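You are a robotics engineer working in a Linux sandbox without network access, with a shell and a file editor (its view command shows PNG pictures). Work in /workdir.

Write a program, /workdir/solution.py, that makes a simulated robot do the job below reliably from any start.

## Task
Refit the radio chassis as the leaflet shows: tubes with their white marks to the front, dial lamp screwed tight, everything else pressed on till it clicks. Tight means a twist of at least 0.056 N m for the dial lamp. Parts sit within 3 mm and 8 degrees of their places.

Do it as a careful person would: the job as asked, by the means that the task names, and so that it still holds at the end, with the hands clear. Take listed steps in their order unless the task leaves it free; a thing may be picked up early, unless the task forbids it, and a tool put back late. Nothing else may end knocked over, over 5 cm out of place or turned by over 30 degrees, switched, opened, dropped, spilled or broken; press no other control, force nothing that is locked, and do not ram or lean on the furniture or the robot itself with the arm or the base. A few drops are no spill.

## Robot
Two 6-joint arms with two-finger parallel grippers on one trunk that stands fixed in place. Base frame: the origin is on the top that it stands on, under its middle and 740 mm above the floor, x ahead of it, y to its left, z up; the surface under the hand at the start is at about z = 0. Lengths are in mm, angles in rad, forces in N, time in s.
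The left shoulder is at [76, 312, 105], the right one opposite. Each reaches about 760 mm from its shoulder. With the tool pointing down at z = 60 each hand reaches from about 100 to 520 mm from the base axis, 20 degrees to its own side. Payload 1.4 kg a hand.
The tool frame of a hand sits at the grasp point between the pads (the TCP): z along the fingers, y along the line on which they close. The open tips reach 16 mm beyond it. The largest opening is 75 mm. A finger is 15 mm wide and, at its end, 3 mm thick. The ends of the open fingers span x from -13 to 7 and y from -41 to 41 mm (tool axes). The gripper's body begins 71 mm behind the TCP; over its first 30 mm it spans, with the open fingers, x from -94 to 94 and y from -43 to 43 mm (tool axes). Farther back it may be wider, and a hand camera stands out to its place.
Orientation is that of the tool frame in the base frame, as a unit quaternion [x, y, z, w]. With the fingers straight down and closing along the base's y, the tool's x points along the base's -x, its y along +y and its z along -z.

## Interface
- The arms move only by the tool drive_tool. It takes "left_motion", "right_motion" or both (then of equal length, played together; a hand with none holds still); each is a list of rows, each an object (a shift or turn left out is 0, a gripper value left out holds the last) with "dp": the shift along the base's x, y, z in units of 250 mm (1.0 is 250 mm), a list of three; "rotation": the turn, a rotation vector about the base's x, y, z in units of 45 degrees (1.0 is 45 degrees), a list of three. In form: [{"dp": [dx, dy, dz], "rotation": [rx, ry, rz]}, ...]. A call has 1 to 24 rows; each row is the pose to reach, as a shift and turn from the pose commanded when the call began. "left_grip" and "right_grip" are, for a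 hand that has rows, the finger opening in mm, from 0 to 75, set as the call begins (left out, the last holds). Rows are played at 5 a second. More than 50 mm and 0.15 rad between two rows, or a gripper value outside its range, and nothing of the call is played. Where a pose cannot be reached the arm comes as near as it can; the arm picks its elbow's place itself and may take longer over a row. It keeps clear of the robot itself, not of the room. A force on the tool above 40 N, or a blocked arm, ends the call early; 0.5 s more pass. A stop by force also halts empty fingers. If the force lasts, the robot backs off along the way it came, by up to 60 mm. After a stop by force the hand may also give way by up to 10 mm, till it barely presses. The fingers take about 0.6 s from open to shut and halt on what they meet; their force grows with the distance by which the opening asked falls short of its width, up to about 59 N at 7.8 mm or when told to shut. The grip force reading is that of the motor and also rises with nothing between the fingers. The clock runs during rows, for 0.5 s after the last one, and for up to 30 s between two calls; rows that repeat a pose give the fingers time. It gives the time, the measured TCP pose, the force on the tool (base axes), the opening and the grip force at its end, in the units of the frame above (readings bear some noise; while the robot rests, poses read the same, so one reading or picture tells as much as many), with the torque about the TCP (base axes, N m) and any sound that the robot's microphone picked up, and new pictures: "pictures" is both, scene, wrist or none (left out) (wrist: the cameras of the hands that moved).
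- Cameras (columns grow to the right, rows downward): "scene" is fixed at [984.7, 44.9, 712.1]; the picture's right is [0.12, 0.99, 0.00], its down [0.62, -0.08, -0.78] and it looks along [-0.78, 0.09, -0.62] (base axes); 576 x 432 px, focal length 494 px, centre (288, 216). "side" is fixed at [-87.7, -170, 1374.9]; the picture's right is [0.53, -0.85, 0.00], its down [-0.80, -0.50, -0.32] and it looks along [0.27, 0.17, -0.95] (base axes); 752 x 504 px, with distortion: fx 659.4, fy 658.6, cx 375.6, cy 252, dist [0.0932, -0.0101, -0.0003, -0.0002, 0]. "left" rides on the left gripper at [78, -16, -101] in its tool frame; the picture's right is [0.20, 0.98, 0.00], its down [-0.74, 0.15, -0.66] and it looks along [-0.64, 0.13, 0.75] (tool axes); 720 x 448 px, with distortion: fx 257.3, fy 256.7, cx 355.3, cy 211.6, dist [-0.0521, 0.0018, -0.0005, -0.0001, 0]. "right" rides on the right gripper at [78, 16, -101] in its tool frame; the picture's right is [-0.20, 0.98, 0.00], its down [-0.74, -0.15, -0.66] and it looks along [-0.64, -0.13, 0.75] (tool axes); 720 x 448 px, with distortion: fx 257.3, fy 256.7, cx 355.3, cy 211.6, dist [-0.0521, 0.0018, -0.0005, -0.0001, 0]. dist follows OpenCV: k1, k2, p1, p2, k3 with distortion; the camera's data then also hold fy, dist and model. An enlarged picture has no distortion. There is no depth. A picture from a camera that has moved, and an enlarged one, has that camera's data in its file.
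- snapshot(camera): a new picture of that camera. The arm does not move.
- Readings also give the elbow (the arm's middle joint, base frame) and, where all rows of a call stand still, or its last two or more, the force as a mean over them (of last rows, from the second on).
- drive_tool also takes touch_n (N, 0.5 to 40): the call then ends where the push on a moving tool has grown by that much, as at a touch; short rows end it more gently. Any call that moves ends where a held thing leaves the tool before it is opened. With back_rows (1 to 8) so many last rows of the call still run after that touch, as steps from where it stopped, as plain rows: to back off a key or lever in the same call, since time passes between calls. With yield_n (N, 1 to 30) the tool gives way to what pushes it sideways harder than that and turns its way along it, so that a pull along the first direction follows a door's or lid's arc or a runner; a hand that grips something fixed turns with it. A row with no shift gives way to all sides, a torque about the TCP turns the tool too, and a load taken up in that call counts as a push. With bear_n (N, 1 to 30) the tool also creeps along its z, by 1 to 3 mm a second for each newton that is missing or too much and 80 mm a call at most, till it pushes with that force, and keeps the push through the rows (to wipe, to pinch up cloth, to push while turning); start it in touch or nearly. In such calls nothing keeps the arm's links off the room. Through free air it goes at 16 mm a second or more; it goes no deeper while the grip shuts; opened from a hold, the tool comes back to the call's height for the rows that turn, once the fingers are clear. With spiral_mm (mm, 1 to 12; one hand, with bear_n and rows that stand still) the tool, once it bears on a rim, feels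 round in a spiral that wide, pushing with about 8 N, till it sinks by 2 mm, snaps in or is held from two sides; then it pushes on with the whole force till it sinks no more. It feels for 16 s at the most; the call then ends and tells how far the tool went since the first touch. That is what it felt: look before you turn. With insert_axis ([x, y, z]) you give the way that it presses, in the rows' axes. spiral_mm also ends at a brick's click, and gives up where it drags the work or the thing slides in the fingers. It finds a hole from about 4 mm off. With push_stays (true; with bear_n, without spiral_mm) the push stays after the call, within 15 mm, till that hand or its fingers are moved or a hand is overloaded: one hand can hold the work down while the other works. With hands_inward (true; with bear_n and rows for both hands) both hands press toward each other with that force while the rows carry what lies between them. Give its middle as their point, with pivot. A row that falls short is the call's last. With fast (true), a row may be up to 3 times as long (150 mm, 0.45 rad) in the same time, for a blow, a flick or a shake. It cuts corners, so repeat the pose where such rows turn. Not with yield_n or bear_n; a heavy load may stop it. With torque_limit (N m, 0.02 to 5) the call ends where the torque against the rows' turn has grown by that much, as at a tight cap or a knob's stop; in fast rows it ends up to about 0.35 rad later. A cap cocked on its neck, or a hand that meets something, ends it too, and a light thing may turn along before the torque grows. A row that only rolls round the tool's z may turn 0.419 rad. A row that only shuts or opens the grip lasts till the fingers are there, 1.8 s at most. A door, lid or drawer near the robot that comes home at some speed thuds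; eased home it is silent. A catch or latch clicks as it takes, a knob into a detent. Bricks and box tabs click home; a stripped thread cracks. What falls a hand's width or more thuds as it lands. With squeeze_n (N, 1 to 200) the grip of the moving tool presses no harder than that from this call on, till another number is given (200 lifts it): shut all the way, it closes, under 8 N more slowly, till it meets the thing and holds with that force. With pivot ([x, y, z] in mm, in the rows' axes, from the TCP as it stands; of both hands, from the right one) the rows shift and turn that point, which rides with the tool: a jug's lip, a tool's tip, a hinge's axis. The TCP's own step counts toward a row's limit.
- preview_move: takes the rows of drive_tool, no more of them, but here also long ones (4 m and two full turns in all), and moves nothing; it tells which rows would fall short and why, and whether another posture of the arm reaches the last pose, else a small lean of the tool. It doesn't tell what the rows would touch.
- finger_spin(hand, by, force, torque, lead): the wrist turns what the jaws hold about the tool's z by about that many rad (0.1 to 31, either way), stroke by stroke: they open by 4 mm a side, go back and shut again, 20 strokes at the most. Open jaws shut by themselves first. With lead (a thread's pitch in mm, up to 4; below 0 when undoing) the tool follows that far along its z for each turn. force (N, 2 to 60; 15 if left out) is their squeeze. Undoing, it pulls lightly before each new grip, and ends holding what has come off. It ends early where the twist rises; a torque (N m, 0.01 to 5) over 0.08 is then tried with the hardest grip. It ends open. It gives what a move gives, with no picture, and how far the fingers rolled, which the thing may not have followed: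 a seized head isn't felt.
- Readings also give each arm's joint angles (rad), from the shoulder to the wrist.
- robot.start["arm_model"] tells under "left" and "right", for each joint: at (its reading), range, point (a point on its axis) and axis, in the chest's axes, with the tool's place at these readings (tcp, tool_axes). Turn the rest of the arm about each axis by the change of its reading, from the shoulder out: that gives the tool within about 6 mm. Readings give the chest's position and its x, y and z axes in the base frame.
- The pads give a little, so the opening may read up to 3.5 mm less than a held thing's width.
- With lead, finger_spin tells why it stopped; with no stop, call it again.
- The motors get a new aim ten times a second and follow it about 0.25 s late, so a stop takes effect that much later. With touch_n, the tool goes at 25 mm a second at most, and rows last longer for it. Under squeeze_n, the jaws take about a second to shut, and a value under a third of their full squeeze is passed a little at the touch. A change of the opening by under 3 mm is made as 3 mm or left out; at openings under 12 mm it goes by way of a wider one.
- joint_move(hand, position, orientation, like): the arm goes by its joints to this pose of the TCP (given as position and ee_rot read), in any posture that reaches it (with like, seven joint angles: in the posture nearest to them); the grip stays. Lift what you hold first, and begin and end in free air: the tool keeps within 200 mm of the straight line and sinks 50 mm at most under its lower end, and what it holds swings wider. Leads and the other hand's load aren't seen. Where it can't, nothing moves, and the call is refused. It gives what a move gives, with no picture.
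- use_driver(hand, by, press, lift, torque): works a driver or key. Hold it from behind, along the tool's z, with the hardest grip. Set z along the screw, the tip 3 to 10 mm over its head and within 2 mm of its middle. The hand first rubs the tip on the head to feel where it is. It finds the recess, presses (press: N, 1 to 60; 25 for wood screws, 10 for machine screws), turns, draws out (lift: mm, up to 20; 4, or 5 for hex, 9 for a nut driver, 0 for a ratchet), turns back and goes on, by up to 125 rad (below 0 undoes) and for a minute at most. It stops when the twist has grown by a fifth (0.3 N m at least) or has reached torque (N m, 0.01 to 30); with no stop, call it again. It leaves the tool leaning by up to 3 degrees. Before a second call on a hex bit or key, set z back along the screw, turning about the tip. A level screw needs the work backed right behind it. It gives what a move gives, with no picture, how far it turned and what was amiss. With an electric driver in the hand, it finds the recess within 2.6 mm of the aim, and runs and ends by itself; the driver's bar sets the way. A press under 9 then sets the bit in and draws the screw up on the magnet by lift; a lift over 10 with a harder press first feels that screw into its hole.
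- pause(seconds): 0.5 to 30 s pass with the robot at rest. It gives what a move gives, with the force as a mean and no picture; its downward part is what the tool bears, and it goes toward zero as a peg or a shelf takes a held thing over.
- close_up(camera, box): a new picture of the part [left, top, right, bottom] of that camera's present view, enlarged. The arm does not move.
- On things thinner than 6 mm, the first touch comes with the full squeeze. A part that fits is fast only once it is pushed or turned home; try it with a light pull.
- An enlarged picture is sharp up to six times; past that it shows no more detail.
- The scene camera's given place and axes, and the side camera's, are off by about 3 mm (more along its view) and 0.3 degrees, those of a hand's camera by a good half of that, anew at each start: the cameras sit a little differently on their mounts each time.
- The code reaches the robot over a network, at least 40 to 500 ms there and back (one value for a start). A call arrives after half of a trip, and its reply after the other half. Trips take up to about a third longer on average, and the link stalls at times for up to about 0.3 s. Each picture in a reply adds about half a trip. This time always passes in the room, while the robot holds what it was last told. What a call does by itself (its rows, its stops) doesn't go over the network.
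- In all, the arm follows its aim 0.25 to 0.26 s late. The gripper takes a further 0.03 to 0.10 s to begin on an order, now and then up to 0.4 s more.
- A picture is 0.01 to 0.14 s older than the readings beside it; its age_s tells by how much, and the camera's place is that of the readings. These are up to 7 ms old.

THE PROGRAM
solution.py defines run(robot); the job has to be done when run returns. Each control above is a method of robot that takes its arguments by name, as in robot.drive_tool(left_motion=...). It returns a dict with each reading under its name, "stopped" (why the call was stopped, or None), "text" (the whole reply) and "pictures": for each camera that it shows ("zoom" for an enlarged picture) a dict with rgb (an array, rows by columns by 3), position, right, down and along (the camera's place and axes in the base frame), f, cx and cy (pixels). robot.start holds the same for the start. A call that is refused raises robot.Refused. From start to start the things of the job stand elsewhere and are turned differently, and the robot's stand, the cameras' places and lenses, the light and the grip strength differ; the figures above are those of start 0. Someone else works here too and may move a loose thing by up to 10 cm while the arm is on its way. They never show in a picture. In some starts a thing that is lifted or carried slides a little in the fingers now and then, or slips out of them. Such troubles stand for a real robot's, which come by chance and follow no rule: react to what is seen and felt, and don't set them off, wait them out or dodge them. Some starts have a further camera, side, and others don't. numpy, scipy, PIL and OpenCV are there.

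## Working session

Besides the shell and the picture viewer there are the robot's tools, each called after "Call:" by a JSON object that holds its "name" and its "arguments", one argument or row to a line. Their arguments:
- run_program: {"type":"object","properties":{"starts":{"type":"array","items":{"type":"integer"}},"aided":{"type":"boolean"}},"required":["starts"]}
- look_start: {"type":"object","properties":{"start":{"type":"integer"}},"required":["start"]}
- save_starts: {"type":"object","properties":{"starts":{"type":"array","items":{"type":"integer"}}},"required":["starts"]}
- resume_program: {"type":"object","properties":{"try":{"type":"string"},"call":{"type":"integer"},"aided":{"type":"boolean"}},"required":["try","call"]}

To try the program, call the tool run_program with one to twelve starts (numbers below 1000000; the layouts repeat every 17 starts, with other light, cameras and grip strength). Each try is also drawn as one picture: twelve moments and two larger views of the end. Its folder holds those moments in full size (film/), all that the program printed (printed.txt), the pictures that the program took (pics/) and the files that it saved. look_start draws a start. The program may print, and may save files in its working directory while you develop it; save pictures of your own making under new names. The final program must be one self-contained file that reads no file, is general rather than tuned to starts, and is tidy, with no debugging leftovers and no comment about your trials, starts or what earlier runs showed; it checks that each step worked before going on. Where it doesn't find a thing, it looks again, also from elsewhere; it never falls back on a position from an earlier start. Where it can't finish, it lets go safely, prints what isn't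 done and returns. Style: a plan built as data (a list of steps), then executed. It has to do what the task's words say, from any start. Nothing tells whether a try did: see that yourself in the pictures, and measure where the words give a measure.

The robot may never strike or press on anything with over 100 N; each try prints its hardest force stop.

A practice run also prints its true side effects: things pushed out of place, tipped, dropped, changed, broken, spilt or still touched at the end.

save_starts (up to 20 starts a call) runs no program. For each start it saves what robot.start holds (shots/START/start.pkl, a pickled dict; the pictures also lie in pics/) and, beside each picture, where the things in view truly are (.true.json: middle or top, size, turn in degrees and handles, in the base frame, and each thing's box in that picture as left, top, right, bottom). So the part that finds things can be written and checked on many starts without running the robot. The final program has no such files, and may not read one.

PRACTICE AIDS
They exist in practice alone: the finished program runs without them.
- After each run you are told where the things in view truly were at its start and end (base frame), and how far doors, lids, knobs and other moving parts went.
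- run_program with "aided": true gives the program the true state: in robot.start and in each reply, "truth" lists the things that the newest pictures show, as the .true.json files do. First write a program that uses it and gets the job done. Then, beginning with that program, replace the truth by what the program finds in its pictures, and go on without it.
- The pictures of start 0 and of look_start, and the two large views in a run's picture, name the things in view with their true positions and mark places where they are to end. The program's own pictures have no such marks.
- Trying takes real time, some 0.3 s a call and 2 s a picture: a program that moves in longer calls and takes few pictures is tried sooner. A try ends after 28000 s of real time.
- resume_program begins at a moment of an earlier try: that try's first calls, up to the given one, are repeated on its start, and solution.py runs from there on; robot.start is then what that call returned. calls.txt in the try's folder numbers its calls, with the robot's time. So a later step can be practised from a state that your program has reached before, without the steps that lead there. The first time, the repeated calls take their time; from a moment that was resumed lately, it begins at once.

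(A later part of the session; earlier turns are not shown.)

```bash
cd /workdir && wc -l src/*.py && ls | head -200 | tr '\n' ' ' && ps aux | grep python | head
```

```text
    17 src/00_head.py
    93 src/10_geometry.py
   143 src/20_shapes.py
   138 src/25_things.py
   180 src/30_vision.py
   196 src/40_arm.py
   211 src/50_motion.py
   103 src/60_world.py
   202 src/62_search.py
    34 src/63_locate.py
   226 src/65_plan.py
   107 src/70_sight.py
   119 src/75_scout.py
   295 src/80_job.py
    50 src/90_plan.py
  2114 total
agent    13871  0.0  0.0   4320  2680 ?        S    10:09   0:00 grep python
```

```bash
cd /workdir && cat src/00_head.py src/25_things.py src/60_world.py
```

```text
"""Refit the radio chassis: dial lamp, five tubes, two coil covers, two shields, three knobs.

Lengths are in mm, angles in rad, forces in N.  Poses are 4 x 4 matrices in the base frame.
"""
from collections import namedtuple
from contextlib import suppress
from copy import copy
from functools import lru_cache
from itertools import product

import cv2
import numpy as np
from scipy import ndimage
from scipy.sparse.csgraph import dijkstra
from scipy.spatial.transform import Rotation

DEG = np.pi / 180
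# ---------------------------------------------------------------- the radio and its parts
# The frames of the board and the chassis: x to the back, y to the left, z up from the table.

LEAFLET_SLOPE = 0.45
FELT, PLATE, RACK = 9.0, 49.0, 22.0  # heights of the board, the chassis and the tube racks
SOCKETS = {"black": [(-24, 140), (58, -98)], "small": [(-8, -125), (58, 12)], "large": [(58, 72)]}
LAMP_HOLDER = (-12, 85)
COILS = [(58, -44), (58, -152)]
SHAFTS = [(-70, 65), (-70, -5), (-70, -75)]
PLACES = {"lamp": [LAMP_HOLDER], **SOCKETS, "cover": COILS, "shield": SOCKETS["small"], "knob": SHAFTS}
RACK_HOLES = {"lamp": [(-75, 280)], "black": [(0, 305), (0, 370)],
              "small": [(75, 240), (75, 305)], "large": [(75, 370)]}
BOARD_LABEL = stack(*grid((-122, -103), (-55, 55)), FELT)


def chassis_shape():
    shape = Shape().block((-95, -180, FELT), (95, 180, PLATE - 0.3), top=False)
    shape.rectangle((-93.2, -178.3), (93.2, 178.3), PLATE, step=8)
    for kind, places in SOCKETS.items():
        foot = [] if kind == "small" else [(16.3, PLATE, OUT, OUT)]
        for at in places:
            shape.lathe([(16.3, PLATE), (16.3, 54), (16.3, 60)],
                        [(16.3, 60, OUT, UP), (4.4, 60.5, UP, UP)] + foot, [(54, 60)], at)
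    shape.lathe([(7.2, PLATE), (7.2, 53), (7.2, 67)],
                [(4.7, 67, UP, UP), (11.2, PLATE, OUT, UP)], [(53, 67)], LAMP_HOLDER)
    for at in COILS:
        shape.lathe([(15.6, PLATE), (15.6, 55.8), (5.5, 55.8), (5.5, 68), (10.4, 68), (10.4, 74), (5.5, 74),
                     (5.5, 83), (10.4, 83), (10.4, 89), (5.5, 89), (5.5, 99)],
                    [(15.6, PLATE, OUT, OUT), (15.6, 55.8, OUT, UP), (10.4, 89, OUT, UP), (5.5, 99, OUT, UP)],
                    at=at)
    for at in SHAFTS:
        shape.lathe([(5.7, PLATE), (5.7, 53), (5.7, 65), (2.9, 65), (2.9, 74)],
                    [(5.7, 65, OUT, UP), (2.9, 74, OUT, UP)], [(53, 74)], at)
    shape.block((-26.2, -55.4, PLATE), (14.4, 45.3, 79.1), step=4)  # dial
    shape.block((29, 115.2, PLATE), (87.5, 173.8, 94), top=False, foot=True)  # transformer
    return shape.block((35, 121, 93), (82, 168, 105), top=False)


def board_shape():
    shape = Shape().block((-130, -420, 0), (130, 420, FELT), top=False)
    shape.rectangle((-130, -420), (130, 420), 8, step=10)
    for x in (-124, 124):  # the felt's long edges
        shape.line((x, -416, 8.6), (x, 416, 8.6), step=10)
    shape.block((-95, 260, 8.6), (-55, 300, 24.7), foot=True)
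    shape.block((-25, 275, 8.6), (25, 400, RACK), foot=True)
    return shape.block((50, 210, 8.6), (100, 400, RACK), foot=True)


def leaflet_shape():
    """The leaflet on its stand, from the middle of its lower front edge."""
    shape = Shape().block((0, -210, 0), (193, 210, 265), top=False, slope=LEAFLET_SLOPE)
    top, face = 265 * LEAFLET_SLOPE, unit(np.array([-1, 0, LEAFLET_SLOPE]))
    shape.line((0, -210, 0), (0, 210, 0), (face, face), 12).line((top, -210, 265), (top, 210, 265), step=12)
    for y in (-210, 210):
        shape.line((0, y, 0), (top, y, 265), (face, -face), 12)
    return shape


@lru_cache(None)
def robot_shape(side):
    """What an arm has to keep clear of: the mast, both feet and the other arm at rest."""
    shape = Shape().lathe([(52, 0), (52, 45), (25, 50), (25, 900)])
    for y in (300, -300):
        shape.lathe([(45, 0), (45, 60), (52, 70), (52, 150)], at=(60, y))
        shape.block((20, y - 100, 0), (100, y + 100, 35), top=False)
    shape.lathe([(45, 150), (45, 300), (70, 330), (70, 900)], at=(60, -300 * side))
    return shape.lathe([(55, 200), (55, 900)], at=(10, -225 * side))


PINS = [(4, 0), (9.5, 2), (9.5, 11.5)]
GLASS_BASE = PINS + [(15.7, 11.5), (16.1, 33), (14.5, 33)]
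GLASS_RINGS = [(15.9, 11.5, OUT, DOWN), (16.1, 32.5, OUT, UP)]

# A part's z axis runs from the end that goes onto the chassis to its top.
PART_SHAPES = {
    "lamp": Shape().lathe(
        [(2, 0), (4.7, 2), (4.7, 12), (6.4, 12), (7.9, 17), (8.5, 23), (8.3, 29), (6.9, 34), (4.5, 38.5), (2, 41)],
        [(6.4, 12, OUT, DOWN)], [(2, 41)], step=2),
    "black": Shape().lathe(
        PINS + [(15.9, 11.5), (16, 19.3), (14.4, 23.3), (12.5, 25.6), (12.5, 61), (10.6, 64.3)],
        [(15.8, 11.5, OUT, DOWN), (16.1, 19.3, OUT, UP), (10.6, 64.3, 30 * DEG, UP)], [(11, 20), (25, 65)]),
    "small": Shape().lathe(
        GLASS_BASE + [(14.5, 70), (13.5, 75.6), (11, 79.8), (6.5, 82.3), (0.5, 83)], GLASS_RINGS, [(11, 83)]),
    "large": Shape().lathe(
        GLASS_BASE + [(15.2, 38), (22, 62), (23, 70), (22.2, 77), (16, 89), (14.6, 93), (14.5, 101), (12.8, 105.5),
                      (8, 109), (0.5, 110)], GLASS_RINGS, [(11, 110)]),
    "cover": Shape().lathe(
        [(18.1, 0), (18.1, 2.5), (17.5, 4), (17.5, 57), (14.8, 61.2), (2.5, 62)],
        [(18, 0.2, OUT, DOWN), (16.7, 0, DOWN, DOWN), (17.3, 57.8, *BEHIND), (14.8, 61.2, 30 * DEG, UP)], [(0, 61.2)]),
    "shield": Shape().lathe(
        [(19.7, 0), (19.7, 81.5), (17.3, 87.3), (10.7, 89)],
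        [(19.6, 0.2, OUT, DOWN), (17.3, 87.3, 15 * DEG, UP), (10.7, 89, UP, UP)], [(0, 88)]),
    "knob": Shape().lathe(
        [(15.4, 0), (15.6, 3), (13.4, 5), (13.1, 16.6), (11.1, 19.7), (0.5, 20.5)],
        [(15.3, 0.2, OUT, DOWN), (15.6, 3, OUT, 45 * DEG), (13.4, 5, OUT, OUT), (11.1, 19.7, 30 * DEG, UP)],
        [(0, 19.7)], step=2.5),
}

# colour: the name of the colour by which it is sought; patch: the height on its axis around which that shows.
# holds: the height on the part's axis that is gripped, how far beyond the TCP it lies, the width there.
# barrels: the width and the range of heights of each straight piece by which it can be lifted at all.
# gates: the heights at which its lower end meets something to go over or into; seat: where that end rests.
# push: the force that makes it click home; showing: the least score in a picture at a new and at a known place.
# shades: two rings (radius, height) and how the second one's tone differs from the first's; they tell its ends apart.
# mark: the (radius, height) of points on its white mark, which is on its -x side.
Kind = namedtuple("Kind", "name count colour patch holds barrels gates seat push showing shades mark",
                  defaults=((), ()))
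GLASS_MARK = [(16.5, z) for z in (14, 16, 25, 27, 29, 31)]
OPAQUE, CLEAR = (0.76, 0.68), (0.62, 0.43)
LIGHTER, LESS_YELLOW = (0, 0, 1), (0, -0.5, 0)
KINDS = {
    "cover": Kind("coil cover", 2, "copper", 31, [(42, 4, 35), (50, 6, 35)], [(35, 9, 53)], (99, 56), 49, 24, OPAQUE,
                  shades=[((11, -0.7), (18.3, 9), LIGHTER)]),
    "shield": Kind("tube shield", 2, "silver", 44.5, [(58, 3, 39.5), (72, 5, 39.5)], [(39.5, 8, 78)], (132, 82, 60),
                   49, 24, OPAQUE, shades=[((20, 64), (20, 54), LIGHTER), ((20, 72), (20, 81), LIGHTER)]),
    "large": Kind("large glass tube", 1, "brown", 22, [(70, 0, 46), (97, 8, 29)], [(46, 66, 74), (32, 15, 28)],
                  (60.5,), 49, 20, CLEAR, mark=GLASS_MARK),
    "small": Kind("small glass tube", 2, "brown", 22, [(54, 0, 29), (62, 2, 29)], [(29, 38, 70), (32, 15, 32)],
                  (60.5,), 49, 20, CLEAR, mark=GLASS_MARK),
    "black": Kind("black tube", 2, "black", 32, [(48, 0, 25), (54, 4, 25)], [(25, 28, 59)], (60.5,), 49, 20, OPAQUE,
                  mark=[(16.4, 15), (16.4, 17), (12.8, 28), (12.8, 30), (12.8, 32), (12.8, 34)]),
    "knob": Kind("knob", 3, "cream", 10, [(11, 6, 26), (11, 10, 26)], [(26.5, 8, 15)], (74,), 65, 12, OPAQUE),
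    "lamp": Kind("dial lamp", 1, "white", 20.5, [(25, 6, 17), (25, 11, 17)], [(17, 21, 29), (9.5, 3, 8)], (67,), 55.2,
                 2, (0.66, 0.5), shades=[((5.2, 7), (8.9, 24), LESS_YELLOW), ((5.2, 7), (5.2, 46), LESS_YELLOW)]),
}

# The mean and the spread of each colour's redness, yellowness and lightness.
COLOURS = {
    "table": ((-0.06, 0.26, 4.7), (0.035, 0.05, 0.3)),
    "felt": ((0.26, 0.10, 4.65), (0.035, 0.04, 0.3)),
    "wood": ((0.27, 0.24, 5.15), (0.07, 0.07, 0.2)),
    "copper": ((0.66, -0.01, 4.4), (0.11, 0.10, 0.45)),
    "silver": ((0.09, 0.05, 4.95), (0.06, 0.055, 0.42)),
    "cream": ((0.06, 0.15, 5.35), (0.08, 0.075, 0.25)),
    "white": ((0.05, 0.07, 5.3), (0.07, 0.07, 0.22)),
    "brown": ((0.45, 0.0, 3.9), (0.10, 0.15, 0.4)),
    "black": ((0.12, 0.03, 3.9), (0.09, 0.08, 0.35)),
}
# ---------------------------------------------------------------- what is known of the table


class Part(Body):
    def __init__(self, kind, pose):
        super().__init__(PART_SHAPES[kind], pose)
        self.kind, self.spec = kind, KINDS[kind]
        self.views = []  # recent pictures of it where it is now
        self.inspected, self.inspections = False, 0  # whether and how often it has just been seen from close by
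        self.keyed = False  # its pose also tells where its mark is
        self.fitted = False

    def on_axis(self, height):
        return apply(self.pose, np.array([0, 0, height]))

    @property
    def middle(self):
        return self.on_axis(self.shape.high[2] / 2)

    def share_within(self, bodies, distance):
        """How much of its side lies within this distance of the bodies."""
        return np.mean(distance_to(bodies, apply(self.pose, self.shape.skin(6)), 2) < distance)


class World:
    def __init__(self):
        not_found_yet = shift(x=5000)
        self.board, self.chassis, self.leaflet = (
            Body(shape(), not_found_yet) for shape in (board_shape, chassis_shape, leaflet_shape))
        self.robot = [Body(robot_shape(side), np.eye(4)) for side in SIDES.values()]
        self.radio, self.parts = [self.board, self.chassis], []
        self.failed_tools = []  # arms and poses of their tools that have not worked
        self.dropped = set()  # the kinds of which a part has slipped out of the fingers or off its place

    @property
    def fixtures(self):
        return [self.board, self.chassis, self.leaflet]

    def bodies(self, without=None):
        return self.fixtures + [part for part in self.parts if part is not without]

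    def loose(self, kind=None):
        return [part for part in self.parts if not part.fitted and kind in (None, part.kind)]

    def missing(self, kind):
        return KINDS[kind].count - sum(part.kind == kind for part in self.parts)

    def seat(self, kind, place):
        return self.chassis.pose @ shift(*place, KINDS[kind].seat)

    def mistrust(self, arm, tools):
        """A cost for the poses of an arm's tool that are like ones that have not worked."""
        misses = [difference(tool, tools) for other, tool in self.failed_tools if other is arm]
        return sum(3.0 * (norm(miss[:, :3]) < 30) * (norm(miss[:, 3:]) < 25 * DEG) for miss in misses)

    def may_roll_off(self, part):
        """Whether a part lies on its side with its middle at or beyond the edge of what bears it."""
        (x, y, z), a = part.middle, spread(0, 2 * np.pi, 0.8)
        lowest = self.floor(x + 8 * np.cos(a), y + 8 * np.sin(a)).min()
        return lean(part.pose) > 45 * DEG and z - part.shape.high[0] > lowest + 3

    def floor(self, x, y):
        """The height of the table or of the fixture on it."""
        points = stack(x, y, 110)
        for _ in range(12):
            points[..., 2] -= distance_to(self.fixtures, points)
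        return points[..., 2]

    def freedom(self, part, slack):
        """How closely the place where a part rests ties its pose, as an information matrix."""
        if lean(part.pose) < 6 * DEG:
            x, y, z = apply(part.pose, part.shape.skin(8)).T
            floor = self.floor(x, y)
            if np.ptp(floor) < 1 or floor.min() > z.min() + 5:
                return certainty(slack, slack, 0.3, 0.004, 0.004, 0.001)
        return certainty(slack, slack, 0.5 * slack, *[0.04 * slack] * 3)

    def free_spots(self, part, radius, apart):
        """Points of the table or the felt with a level and empty circle around them, the nearest first."""
        x, y = grid(np.arange(130, 500, 20), np.arange(-500, 600, 20))
        a = spread(0, 2 * np.pi, 0.8)
        around = self.floor(x[:, None] + radius * np.cos(a), y[:, None] + radius * np.sin(a))
        spots = stack(x, y, around.mean(1))
        free = distance_to(self.bodies(part), spots + (0, 0, radius + 5)) > radius + 4
        free &= (np.ptp(around, axis=1) < 1) & (spots[:, 2] < FELT + 1) & (np.hypot(x - 60, np.abs(y) - 300) > 170)
        chosen = np.zeros((0, 3))
        for spot in sorted(spots[free], key=lambda spot: norm(spot - (300, 0.7 * part.middle[1], 0))):
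            if (norm(chosen - spot) > apart).all():
                chosen = np.vstack([chosen, spot])
        return chosen

    def upright_rests(self, part):
        if part.kind in RACK_HOLES:
            holes = [self.board.pose @ shift(*at, 12) for at in RACK_HOLES[part.kind]]
            others = [other for other in self.parts if other is not part]
            return [hole for hole in holes if distance_to(others, origin(hole) + (0, 0, 25)) > 15]
        return list(shift(*self.free_spots(part, 30, 50).T))

    def lying_rests(self, part):
        radius, length = part.shape.high[[0, 2]]
        return [shift(*spot + (0, 0, radius)) @ turn("z", yaw) @ turn("y", 90 * DEG) @ shift(z=-length / 2)
                for spot in self.free_spots(part, min(length / 2 + 15, 52), 75)[:12]
                for yaw in spread(0, 2 * np.pi, 45 * DEG)]
```

```bash
cd /workdir && cat src/62_search.py
```

```text
# ---------------------------------------------------------------- finding parts in pictures

CELL = 5.0
TABLE_X, TABLE_Y = np.arange(10, 720, CELL), np.arange(-640, 740, CELL)
AROUND = spread(0, 2 * np.pi, 3 * DEG)


def colour_shares(tones, colour):
    """How likely the tones are of this colour, and how likely of the table, the felt or the wood."""
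    def likelihood(name):
        mean, deviation = COLOURS[name]
        return np.exp(-0.5 * norm((tones - mean) / deviation) ** 2) / np.prod(deviation)

    own, plain = likelihood(colour), sum(likelihood(name) for name in ("table", "felt", "wood"))
    return own / (own + plain + 10), plain / (own + plain + 10)


def on_ring(part, radius, height, angles):
    points = stack(radius * np.cos(angles), radius * np.sin(angles), height)
    return apply(part.pose, points.reshape(-1, 3)).reshape(points.shape)


def colour_contrast(views, part, bodies):
    """How much more of the part's colour lies inside its outline than just outside."""
    inside, outside = [np.zeros(10)], [np.zeros(10)]
    skin = apply(part.pose, part.shape.skin(4))
    for view in views:
        corners = skin[cv2.convexHull(np.float32(view.project(skin)), returnPoints=False)[:, 0]]
        spokes = np.linspace(corners, np.roll(corners, 1, 0), 3, endpoint=False).reshape(-1, 3) - part.middle
        for found, spoke in ((inside, 0.3 * spokes), (inside, 0.8 * spokes), (outside, spokes + 3.5 * unit(spokes))):
            points = part.middle + spoke
            found.append(colour_shares(view.tones(points[view.sees(points, bodies)]), part.spec.colour)[0])
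    return np.concatenate(inside).mean() - np.concatenate(outside).mean()


def shade_contrast(views, part, bodies):
    """How well the part's tones bear out that its ends are the right way round."""
    found = [np.zeros(30)]
    for view in views:
        for *pair, change in part.spec.shades:
            points = np.array([on_ring(part, *ring, AROUND) for ring in pair])
            sight = unit(origin(view.pose) - points[1])
            facing = (sight * unit(points[1] - on_ring(part, 0, pair[1][1], AROUND))).sum(1) > 0.5
            seen = facing & view.sees(points[0], [part, *bodies]) & view.sees(points[1], bodies)
            found.append(np.diff(view.tones(points)[:, seen] @ change, axis=0)[0])
    return np.concatenate(found).mean()


def read_mark(views, part, bodies):
    """By what angle a tube's white mark is off its -x side, and how sure that is."""
    angles, flank = np.arange(-180, 180) * DEG, 11
    radius, height = np.array(part.spec.mark).T[..., None]
    total, weight = np.zeros(len(angles)), np.zeros(len(angles))
    for view in views:
        fit = register([view], [part], bodies, part.middle, certainty(1, 1, 0.3, 0.003, 0.003, 0.001), (1.5, 1, 0.8))
        points = on_ring(Body(part.shape, fit.move @ part.pose), radius, height, angles + np.pi)
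        eye = origin(inverse(part.pose) @ view.pose)
        frontal = np.maximum(np.cos(angles + np.pi - np.arctan2(eye[1], eye[0])) - 0.55, 0) / 0.45
        sharp = view.focal[0] / norm(eye) * min(1, 2 * norm(eye[:2]) / norm(eye))
        light = ndimage.uniform_filter1d(view.tones(points)[..., 2], 7, mode="wrap")
        ridge = light - (np.roll(light, flank, 1) + np.roll(light, -flank, 1)) / 2
        seen = view.sees(points.reshape(-1, 3), bodies).reshape(light.shape) * frontal * sharp ** 2
        total, weight = total + (seen * ridge).mean(0), weight + seen.mean(0)
    score = total / (weight + 0.1)
    near = (score.argmax() + np.arange(-6, 7)) % len(angles)
    peak = np.maximum(score[near] - 0.6 * score.max(), 1e-9)
    return wrap(angles[near[6]] + peak @ np.arange(-6, 7) * DEG / peak.sum()), total[near[6]] * (score.max() > 0.3)


class Search:
    """Looks for loose parts all over the table: colours suggest places, outlines decide."""

    def __init__(self, world, views):
        views = [copy(view).hide([apply(world.board.pose, BOARD_LABEL)], 2) for view in views]
        self.world, self.views = world, views
        x, y = grid(TABLE_X, TABLE_Y)
        self.floor = stack(x, y, world.floor(x, y))
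        self.cells = self.floor + (0, 0, 14)
        self.weights, self.tones = np.zeros((len(views), len(x))), np.zeros((len(views), len(x), 3))
        usual = np.where(self.floor[:, 2:] < 1, COLOURS["table"][0], COLOURS["felt"][0])
        for view, weight, tones in zip(views, self.weights, self.tones):
            away = norm(self.cells - origin(view.pose))
            seen = (away < 560) & (self.floor[:, 2] < PLATE + 2)
            seen[seen] = view.sees(self.cells[seen], world.bodies() + world.robot)
            plain = seen & (self.floor[:, 2] < FELT + 1)
            if plain.sum() > 300:
                cast = view.cast + np.median(view.tones(self.cells[plain]) - usual[plain], 0)
                view.cast = cast.clip((-0.1, -0.1, -0.5), (0.1, 0.1, 0.5))
            weight[seen], tones[seen] = (300 / np.maximum(away[seen], 180)) ** 3, view.tones(self.cells[seen])

    def votes(self, colour, radius):
        """How well each cell suits the middle of a patch of this colour with plain surroundings."""
        def blurred(values, width):
            return ndimage.gaussian_filter(values.reshape(len(TABLE_X), -1), width / CELL).ravel()

        free = distance_to(self.world.bodies() + self.world.robot, self.cells, 6) > 5
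        weights = free * (self.floor[:, 2] < FELT + 1) * self.weights / (self.weights.sum(0) + 0.1)
        own, plain = ((share * weights).sum(0) for share in colour_shares(self.tones, colour))
        surround = blurred(plain, 2.5 * radius) / (blurred(weights.sum(0), 2.5 * radius) + 0.02)
        return blurred(own, 0.5 * radius) * np.clip(3 * surround - 0.9, 0, 1)

    def best_views(self, point):
        weights = self.weights[:, norm(self.cells[:, :2] - point[:2]) < 25].mean(1)
        return [self.views[i] for i in np.argsort(-weights)[:4] if weights[i] > 0.2 * weights.max()]

    def judge(self, kind, pose):
        """Fit a part to the pictures from this pose on, and score the result."""
        part, others = Part(kind, pose), self.world.bodies() + self.world.robot
        part.views = self.best_views(part.middle)
        fit = register(part.views, [part], others, part.middle, self.world.freedom(part, 4), (4, 2.5, 1.5, 1))
        part.pose, support = fit.move @ pose, fit.quality * fit.count / (fit.count + 6)
        if support < 0.4:
            return 0, part
        colour, shade = colour_contrast(part.views, part, others), shade_contrast(part.views, part, others)
        return support + 0.4 * colour + 0.5 * np.clip(shade, -0.2, 0.2) + 0.08 * min(part.pose[2, 2], 0), part

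    def in_racks(self, kind):
        holes = [self.world.board.pose @ shift(*at, 12) for at in RACK_HOLES.get(kind, [])]
        empty = [hole for hole in holes if distance_to(self.world.parts, origin(hole) + (0, 0, 25)) > 5]
        found = [self.judge(kind, hole) for hole in empty]
        return [(score, part) for score, part in found if score > np.mean(part.spec.showing)]

    def around(self, kind, cells):
        """The best fit of the part with its patch of colour over one of these cells."""
        shape, views = PART_SHAPES[kind], self.best_views(self.cells[cells].mean(0))
        tilts = (0, 90, 180) if np.ptp(self.floor[cells, 2]) < 2 else (0, 28, 90, 180)
        turns = np.vstack([turn("z", spread(0, 2 * np.pi, 14 / (1 + shape.high[2] * np.sin(tilt)))) @ turn("y", tilt)
                           for tilt in np.array(tilts) * DEG]) @ shift(z=-KINDS[kind].patch)
        turns = shift(z=-apply(turns, shape.skin(4))[..., 2].min(1)) @ turns
        poses = (shift(*self.floor[cells].T)[:, None] @ turns).reshape(-1, 4, 4)
        totals, counts = sum((np.array(edge_scores(view, shape, poses, 2, 2)) for view in views), np.zeros((2, 1)))
        scores, found = totals / (counts + 10 * len(views) + 1) + np.zeros(len(poses)), []
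        for _ in range(4):
            best = poses[scores.argmax()]
            found.append(self.judge(kind, best))
            scores[poses[:, :3, 2] @ best[:3, 2] > np.cos(25 * DEG)] = -np.inf
        _, part = max(found, key=lambda candidate: candidate[0])
        if lean(part.pose) > 45 * DEG:
            found.append(self.judge(kind, part.pose @ shift(z=2 * shape.belly) @ turn("x", np.pi)))
        return max(found, key=lambda candidate: candidate[0])

    def on_table(self, kind):
        radius, _, length = PART_SHAPES[kind].high
        votes, found = self.votes(KINDS[kind].colour, radius), []
        for _ in range(self.world.missing(kind) + 3):
            if votes.max() < 0.2:
                break
            away = norm(self.cells[:, :2] - self.cells[votes.argmax(), :2])
            score, part = self.around(kind, np.flatnonzero((away < length / 2 + 6) & (votes > 0.4 * votes.max())))
            votes[away < radius + 5] = 0
            if score > part.spec.showing[0]:
                votes[distance_to([part], self.cells, 11) < 10] = 0
                found.append((score, part))
        return found

    def on_chassis(self, kind):
        """A part that has slipped out of the fingers may stand loosely on a place, or lie between the places."""
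        world, spec = self.world, KINDS[kind]
        cells = np.flatnonzero((distance_to([world.chassis], self.floor, 2) < 1) & (np.abs(self.floor[:, 2] - 54) < 8))
        found = [self.around(kind, strip) for strip in np.array_split(cells[self.cells[cells, 1].argsort()], 6)]
        found = [(score, part) for score, part in found if part.share_within(world.bodies(), -1.5) < 0.03]
        found += [self.judge(kind, shift(z=height) @ world.seat(kind, place))
                  for place in PLACES[kind] for height in np.linspace(2, spec.gates[-1] - spec.seat, 3)]
        return [(score, part) for score, part in found if score > np.mean(spec.showing)]

    def find(self, kind):
        """Add the missing parts of this kind to the world; tell how many are still missing."""
        world = self.world
        for candidates in [self.in_racks, self.on_table] + [self.on_chassis] * (kind in world.dropped):
            for _, part in sorted(candidates(kind) if world.missing(kind) else [], key=lambda found: -found[0]):
                if world.missing(kind) and part.share_within(world.parts, 0.5) < 0.25:
                    world.parts.append(part)
        return world.missing(kind)

    def again(self, part):
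        """Find a known part anew close to where it was; tell whether it is there."""
        self.world.parts.remove(part)
        cells = np.flatnonzero(norm((self.cells - part.on_axis(part.spec.patch))[:, :2]) < 13)
        (kept, same), (score, other) = self.judge(part.kind, part.pose), self.around(part.kind, cells)
        self.world.parts.append(part)
        if kept + 0.05 > score:
            score, part.pose = kept, same.pose
        else:
            part.pose, part.keyed = other.pose, False
        return score > part.spec.showing[1]

    def confirms(self, part):
        """False if the views show a part's place well and the part is not in it."""
        views = [view for view in self.views if norm(origin(view.pose) - part.middle) < 380]
        fit = register(views, [part], self.world.bodies(part) + self.world.robot, part.middle,
                       self.world.freedom(part, 3), (3, 2, 1.5, 1))
        return fit.quality > 0.35 or fit.count < 30

    def worth_a_look(self, kinds, near, tried):
        """A point where a missing part's colour shows, or else one that the views have not shown well."""
        lack = (self.floor[:, 2] < PLATE + 2) / (1 + (2 * self.weights.sum(0)) ** 2)
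        lack = ndimage.gaussian_filter(lack.reshape(len(TABLE_X), -1), 45 / CELL, mode="constant").ravel()
        appeal = 0.6 * lack / (1 + norm(self.cells[:, :2] - near[:2]) / 200)
        appeal += np.max([self.votes(KINDS[kind].colour, PART_SHAPES[kind].high[0]) for kind in kinds], 0)
        for point in tried:
            appeal *= 1 - 0.75 * np.exp(-(norm(self.cells - point) / 70) ** 2)
        return self.cells[appeal.argmax()]
```

```bash
cd /workdir && cat src/63_locate.py src/70_sight.py src/75_scout.py src/90_plan.py
```

```text
# ---------------------------------------------------------------- finding the board, the chassis and the leaflet


def flattened(pose):
    return shift(*origin(pose)[:2]) @ turn("z", heading(pose))


def locate(views, shapes, guess, ranges, step):
    """The pose on the table, within these ranges of x, y and turn, at which the shapes' edges show best."""
    for blur, thin in ((3, 5), (1.5, 2)):
        x, y, yaw = grid(*[spread(-half, half, s) for half, s in zip(ranges, (step, step, step / 260))])
        poses = guess @ shift(x, y) @ turn("z", yaw)
        scores = sum(edge_scores(view, shape, poses, blur, thin)[0] for view in views for shape in shapes)
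        guess = poses[scores.argmax()]
        ranges, step = (1.5 * step, 1.5 * step, 1.5 * step / 260), step / 3
    return guess


def settle(views, body, others, slack=5):
    """Fit a thing that stands on the table to the pictures."""
    fit = register(views, [body], others, origin(body.pose), certainty(slack, slack, 1, 0.002, 0.002, slack / 200))
    body.pose = flattened(fit.move @ body.pose)
    return fit


def locate_radio(view, world):
    """Find the board and the chassis in a fixed camera's picture; tell how well they fit."""
    board, chassis = world.board, world.chassis
    board.pose = locate([view], [board.shape, chassis.shape], shift(350, 0), (170, 350, 0.3), 10)
    settle([view], board, [])
    chassis.pose = locate([view], [chassis.shape], board.pose, (100, 110, 0.25), 7)
    fit = register([view], [chassis], [], origin(view.pose), certainty(5, 5, 5, 0.006, 0.006, 0.006))
    view.pose = inverse(fit.move) @ view.pose
    return min(settle([view], chassis, []).quality, settle([view], board, [chassis]).quality)
# ---------------------------------------------------------------- looking

WIDE = (6, 4, 2.5, 1.5, 1, 0.8)
CLOSE = (3, 2, 1.5, 1, 0.8)
POOR_FIT = 0.35


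class Eyes:
    """Takes pictures and keeps the arms and the world in step with them."""

    def __init__(self, link, world):
        self.link, self.world = link, world

    def picture(self, camera):
        picture = self.link.call("snapshot", camera=camera)["pictures"][camera]
        return View(picture, camera_pose(picture))

    def look(self, arm):
        """A view from the hand's camera, placed by the edges of the board and the chassis."""
        view, model = self.picture(arm.side), arm.model
        tool = model.tool(arm.q, arm.strain)
        view.pose, view.posture = tool @ model.camera_mount(), (arm, arm.q, arm.strain)
        view.hide([apply(tool, hull) for hull in hand_hulls(arm.opening)], 3)
        doubt = model.uncertainty(arm.q, arm.strain)
        if np.diag(doubt)[3:].max() > 0.012 ** 2:
            turns = stack(*grid(spread(-0.135, 0.135, 0.01), spread(-0.135, 0.135, 0.01), spread(-0.075, 0.075, 0.03)))
            moves = motion(np.c_[0 * turns, rotate(view.pose, turns)], origin(view.pose))
            scores = sum(edge_scores(view, mark.shape, moves @ mark.pose, 1.5, 3)[0] for mark in self.world.radio)
            self.place(view, inverse(moves[scores.argmax()]) @ view.pose, certainty(10, 10, 10, 0.06, 0.06, 0.06))
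        else:
            self.place(view, view.pose, np.linalg.inv(9 * doubt))
        arm.trim = view.pose @ inverse(model.tool(arm.q, arm.strain) @ model.camera_mount())
        if arm.load:
            arm.load.pose = arm.tool @ inverse(arm.grasp)
        return view

    def place(self, view, guess, prior):
        """Find the view's pose from a guess, and let its arm learn from it."""
        (arm, q, strain), world = view.posture, self.world
        others = [*world.parts, world.leaflet, arm.robot]
        fit = register([view.moved(guess)], world.radio, others, origin(guess), prior, WIDE)
        if fit.quality > 0.45 and fit.count > 40:
            view.pose = inverse(fit.move) @ guess
            arm.model.learn(q, strain, view.pose, fit.information)
            arm.robot.pose = shift(*arm.model.terms[18:20])
        return fit

    def recalibrate(self, views):
        """Correct the board's pose beside the chassis, and then the views and what the arms have learnt."""
        (board, chassis), loose = self.world.radio, certainty(8, 8, 8, 0.03, 0.03, 0.03)
        information, pull, about = certainty(10, 10, 0.01, 1e-5, 1e-5, 0.03), np.zeros(6), origin(board.pose)
        for view in views:
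            view.posture[0].model.fixes.clear()
            fits = [register([view], [body], self.world.radio, about, loose, WIDE) for body in (chassis, board)]
            if min(fit.quality for fit in fits) > 0.45:
                weight = np.linalg.inv(sum(np.linalg.inv(fit.information + loose) for fit in fits))
                information += weight
                pull += weight @ difference(*[fit.move @ board.pose for fit in fits])
        board.pose = flattened(motion(np.linalg.solve(information, pull), about) @ board.pose)
        for view in views:
            self.place(view, view.pose, loose)

    def refit(self, part, views, prior, about=None):
        """Correct a part's pose if the views show it there; tell whether they do."""
        about = part.middle if about is None else about
        fit = register(views, [part], self.world.bodies(part), about, prior, CLOSE)
        if fit.quality > POOR_FIT:
            part.pose = fit.move @ part.pose
        return fit.quality > POOR_FIT or fit.count < 12

    def check(self, part, view):
        """Correct where a resting part is; its height and its distance are better known than one view could tell."""
        sight = np.r_[unit(origin(view.pose) - part.middle), 0, 0, 0]
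        prior = certainty(2.5, 2.5, 0.1, 0.004, 0.004, 0.03 * np.sin(lean(part.pose)) + 0.001)
        if not self.refit(part, [view], prior + np.outer(sight, sight) / 0.25 ** 2):
            part.inspected = False
            raise Setback(f"the {part.spec.name} is not where it was")

    @staticmethod
    def slip_prior(tool):
        """A part slides downward in the fingers, or turns about the line on which they close."""
        return certainty(0.4, 0.4, 1.2, 1, 1, 1) + certainty(9, 0.7, 9, 0.004, 0.012, 0.004, axes=tool)

    def check_load(self, arm):
        """Look at the held part and correct the grasp."""
        view, part = self.look(arm), arm.load
        if arm.empty:
            raise Setback(f"the {part.spec.name} has left the fingers")
        part.views = [view] + [old.moved(view.pose) for old in part.views[:1]]
        part.pose = arm.tool @ inverse(arm.first_grasp)
        self.refit(part, part.views, self.slip_prior(arm.tool), origin(arm.tool))
        arm.grasp = inverse(part.pose) @ arm.tool

    def better_grasp(self, arm, rival=None):
        """A grasp, this one or any, that the last view of the held part shows much better than the known one."""
        part, view, tool = arm.load, arm.load.views[0], arm.tool
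        if rival is None:
            x, z, pitch = grid(spread(-21, 21, 2), spread(-21, 21, 2), spread(-1.6, 1.6, 0.07))
            poses = tool @ shift(x, 0, z) @ turn("y", pitch) @ inverse(arm.grasp)
            totals, counts = edge_scores(view, part.shape, poses, 2, 2)
            sideways = norm(rotate(tool, stack(x, 0, z))[:, :2])
            rival = inverse(poses[(totals / (counts + 10) - 0.003 * sideways - 0.03 * np.abs(pitch)).argmax()]) @ tool
        poses = tool @ inverse(np.array([arm.grasp, rival]))
        fits = [register([view], [Body(part.shape, pose)], self.world.bodies(part), origin(tool),
                         self.slip_prior(tool) / 4, CLOSE) for pose in poses]
        known, other = (fit.quality * fit.count / (fit.count + 10) for fit in fits)
        return inverse(fits[1].move @ poses[1]) @ tool if other > max(known + 0.1, POOR_FIT) else None
# ---------------------------------------------------------------- moving about and finding things

CEILING = Body(Shape().block((0, -900, 0), (900, 900, 125)), np.eye(4))  # no loose part stands higher
BEHIND_BOARD = Shape().block((145, -900, 0), (600, 900, 270), slope=LEAFLET_SLOPE)  # where the leaflet may be
SURVEY = {"left": [(0, 100, 49), (0, -20, 49), (20, 330, 30), (-20, 300, 30), (-190, 150, 0), (170, 200, 0)],
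          "right": [(0, -100, 49), (0, -150, 30), (0, -320, 9), (-170, -300, 0), (170, -330, 0), (-190, -80, 0),
                    (170, -60, 0)]}  # points of the board's frame


class Arms(list):
    """Both arms: one works while the other is parked."""

    def __init__(self, link, world):
        super().__init__(Arm(link, side) for side in SIDES)
        self.world = world

    def swing(self, arm, q, opening, unseen):
        bodies = [*self.world.bodies(arm.load), *unseen]
        self.world.failed_tools.append((arm, arm.model.tool(q)))
        arm.follow(plan_path(arm, bodies, q, opening or arm.opening), FAST, grip=opening)
        self.world.failed_tools.pop()

    def park(self, unseen=(), but=None):
        for arm in self:
            if arm is not but and not arm.parked:
                self.swing(arm, arm.rest, None, unseen)

    def travel(self, arm, q, opening=None, unseen=()):
        self.park(unseen, arm)
        self.swing(arm, q, opening, unseen)


class Scout:
    """Finds the things on the table and keeps track of the loose parts."""

    def __init__(self, arms, eyes, world):
        self.arms, self.eyes, self.world = arms, eyes, world
        self.tried = []  # where it has looked in vain for what is missing

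    def view_of(self, target, distance, way=(0, 0, -1), earlier=(), unseen=(), arms=None):
        """A list with a new view of the target; it is empty if no arm can get one."""
        options = [(*plan_viewpoint(arm, self.world, unseen, target, distance, way, earlier), arm)
                   for arm in arms or self.arms]
        _, q, arm = min(options, key=lambda option: option[0])
        if q is None:
            return []
        self.arms.travel(arm, q, 75, unseen)
        return [self.eyes.look(arm)]

    def find_radio(self):
        """Locate the board and the chassis from afar; return the view that shows them best."""
        def located(camera):
            view = self.eyes.picture(camera)
            return locate_radio(view, self.world), view, self.world.board.pose, self.world.chassis.pose

        self.arms.park([CEILING])
        found = [located(camera) for camera in self.eyes.link.robot.start["pictures"] if camera not in SIDES]
        for arm in self.arms:
            if max(quality for quality, *_ in found) < POOR_FIT:
                self.arms.travel(arm, arm.rest * (-0.3, 1, 1, 1, 1, 1), unseen=[CEILING])
                found.append(located(arm.side))
        _, view, self.world.board.pose, self.world.chassis.pose = max(found, key=lambda result: result[0])
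        return view

    def survey(self):
        """Find the radio, the leaflet and the parts."""
        world, views = self.world, []
        overview = self.find_radio()
        unseen = [CEILING, Body(BEHIND_BOARD, world.board.pose)]
        for arm in self.arms:
            arm.model.forget()
            for count, target in enumerate(np.array(SURVEY[arm.side], float), 1):
                views += self.view_of(apply(world.board.pose, target), 290, earlier=views, unseen=unseen, arms=[arm])
                if count in (2, len(SURVEY[arm.side])):
                    self.eyes.recalibrate(views)
            if len(arm.model.fixes) < 3:
                raise Setback("the radio was not found")
        world.leaflet.pose = locate([overview, *views], [world.leaflet.shape], world.board.pose @ shift(210),
                                    (110, 330, 0.4), 10)
        settle([overview, *views], world.leaflet, world.radio)
        self.seek(views, KINDS, origin(world.board.pose))

    def seek(self, views, kinds, near):
        """Look around, beginning near this point, until no part of these kinds is missing."""
        for _ in range(12):
            search = Search(self.world, views)
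            kinds = [kind for kind in kinds if search.find(kind)]
            if not kinds:
                return self.tried.clear()
            self.tried.append(search.worth_a_look(kinds, near, self.tried))
            views = views + self.view_of(self.tried[-1], 260, earlier=views, unseen=[CEILING])

    def inspect(self, part):
        """Look at a loose part from close by, and at whether its neighbours are still where they were."""
        if lean(part.pose) > 60 * DEG:
            bearings = heading(part.pose @ turn("y", -90 * DEG)) + np.array([0, 180]) * DEG
        elif part.spec.mark:
            bearings = heading(part.pose) + np.array([-20, 20]) * DEG
        else:
            bearings = np.array([-50, 50]) * DEG
        views = []
        for bearing in bearings + (0, 90, -90, 180)[part.inspections % 4] * DEG:
            way = np.cos(bearing), np.sin(bearing), -1 if part.spec.mark else -1.5
            views += self.view_of(part.middle, 210, way, views)
        part.inspections += 1
        search = Search(self.world, views)
        lost = [other for other in self.world.loose() if other is not part and not search.confirms(other)]
        if not search.again(part):
            lost.append(part)
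        elif part.spec.mark and lean(part.pose) < 20 * DEG:
            angle, sureness = read_mark(views, part, self.world.bodies(part))
            if sureness > 0.12:
                part.pose, part.keyed = part.pose @ turn("z", angle), True
            part.inspected = part.keyed
        else:
            part.inspected = True
        if lost:
            self.world.parts[:] = [other for other in self.world.parts if other not in lost]
            self.seek(views, {other.kind for other in lost}, lost[-1].middle)
# ---------------------------------------------------------------- the plan

Step = namedtuple("Step", "text action arguments")


def fitting(verb, kind):
    return [Step(f"{verb} {KINDS[kind].name} {number} of {KINDS[kind].count}", Fitter.fit, (kind, place))
            for number, place in enumerate(PLACES[kind], 1)]


PLAN = [
    Step("find the radio and its parts", Fitter.survey, ()),
    Step("take parts that could roll away off the board's edge", Fitter.secure, ()),
    Step("put the dial lamp into its holder", Fitter.fit, ("lamp", LAMP_HOLDER)),
    Step("screw the dial lamp tight", Fitter.tighten, ("lamp", LAMP_HOLDER)),
    *fitting("plug in", "black"),
    *fitting("plug in", "small"),
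    *fitting("plug in", "large"),
    *fitting("press on", "cover"),
    *fitting("press on", "shield"),
    *fitting("press on", "knob"),
]
CLOSING = [
    Step("put down what is still held", Fitter.put_away, ()),
    Step("take the hands clear", Fitter.withdraw, ()),
]
ATTEMPTS = 10


def succeeds(fitter, step):
    for _ in range(ATTEMPTS):
        try:
            step.action(fitter, *step.arguments)
            return True
        except Exception as setback:  # whatever it was, the hand must still let go safely in the end
            print(f"Setback in '{step.text}': {setback}.")
        with suppress(Setback):
            fitter.recover()
    return False


def run(robot):
    fitter, undone = Fitter(robot), list(PLAN)
    while undone and succeeds(fitter, undone[0]):
        undone.pop(0)
    undone += [step for step in CLOSING if not succeeds(fitter, step)]
    for step in undone:
        print(f"Not done: {step.text}.")
    if not undone:
        print("The radio is refitted.")
```

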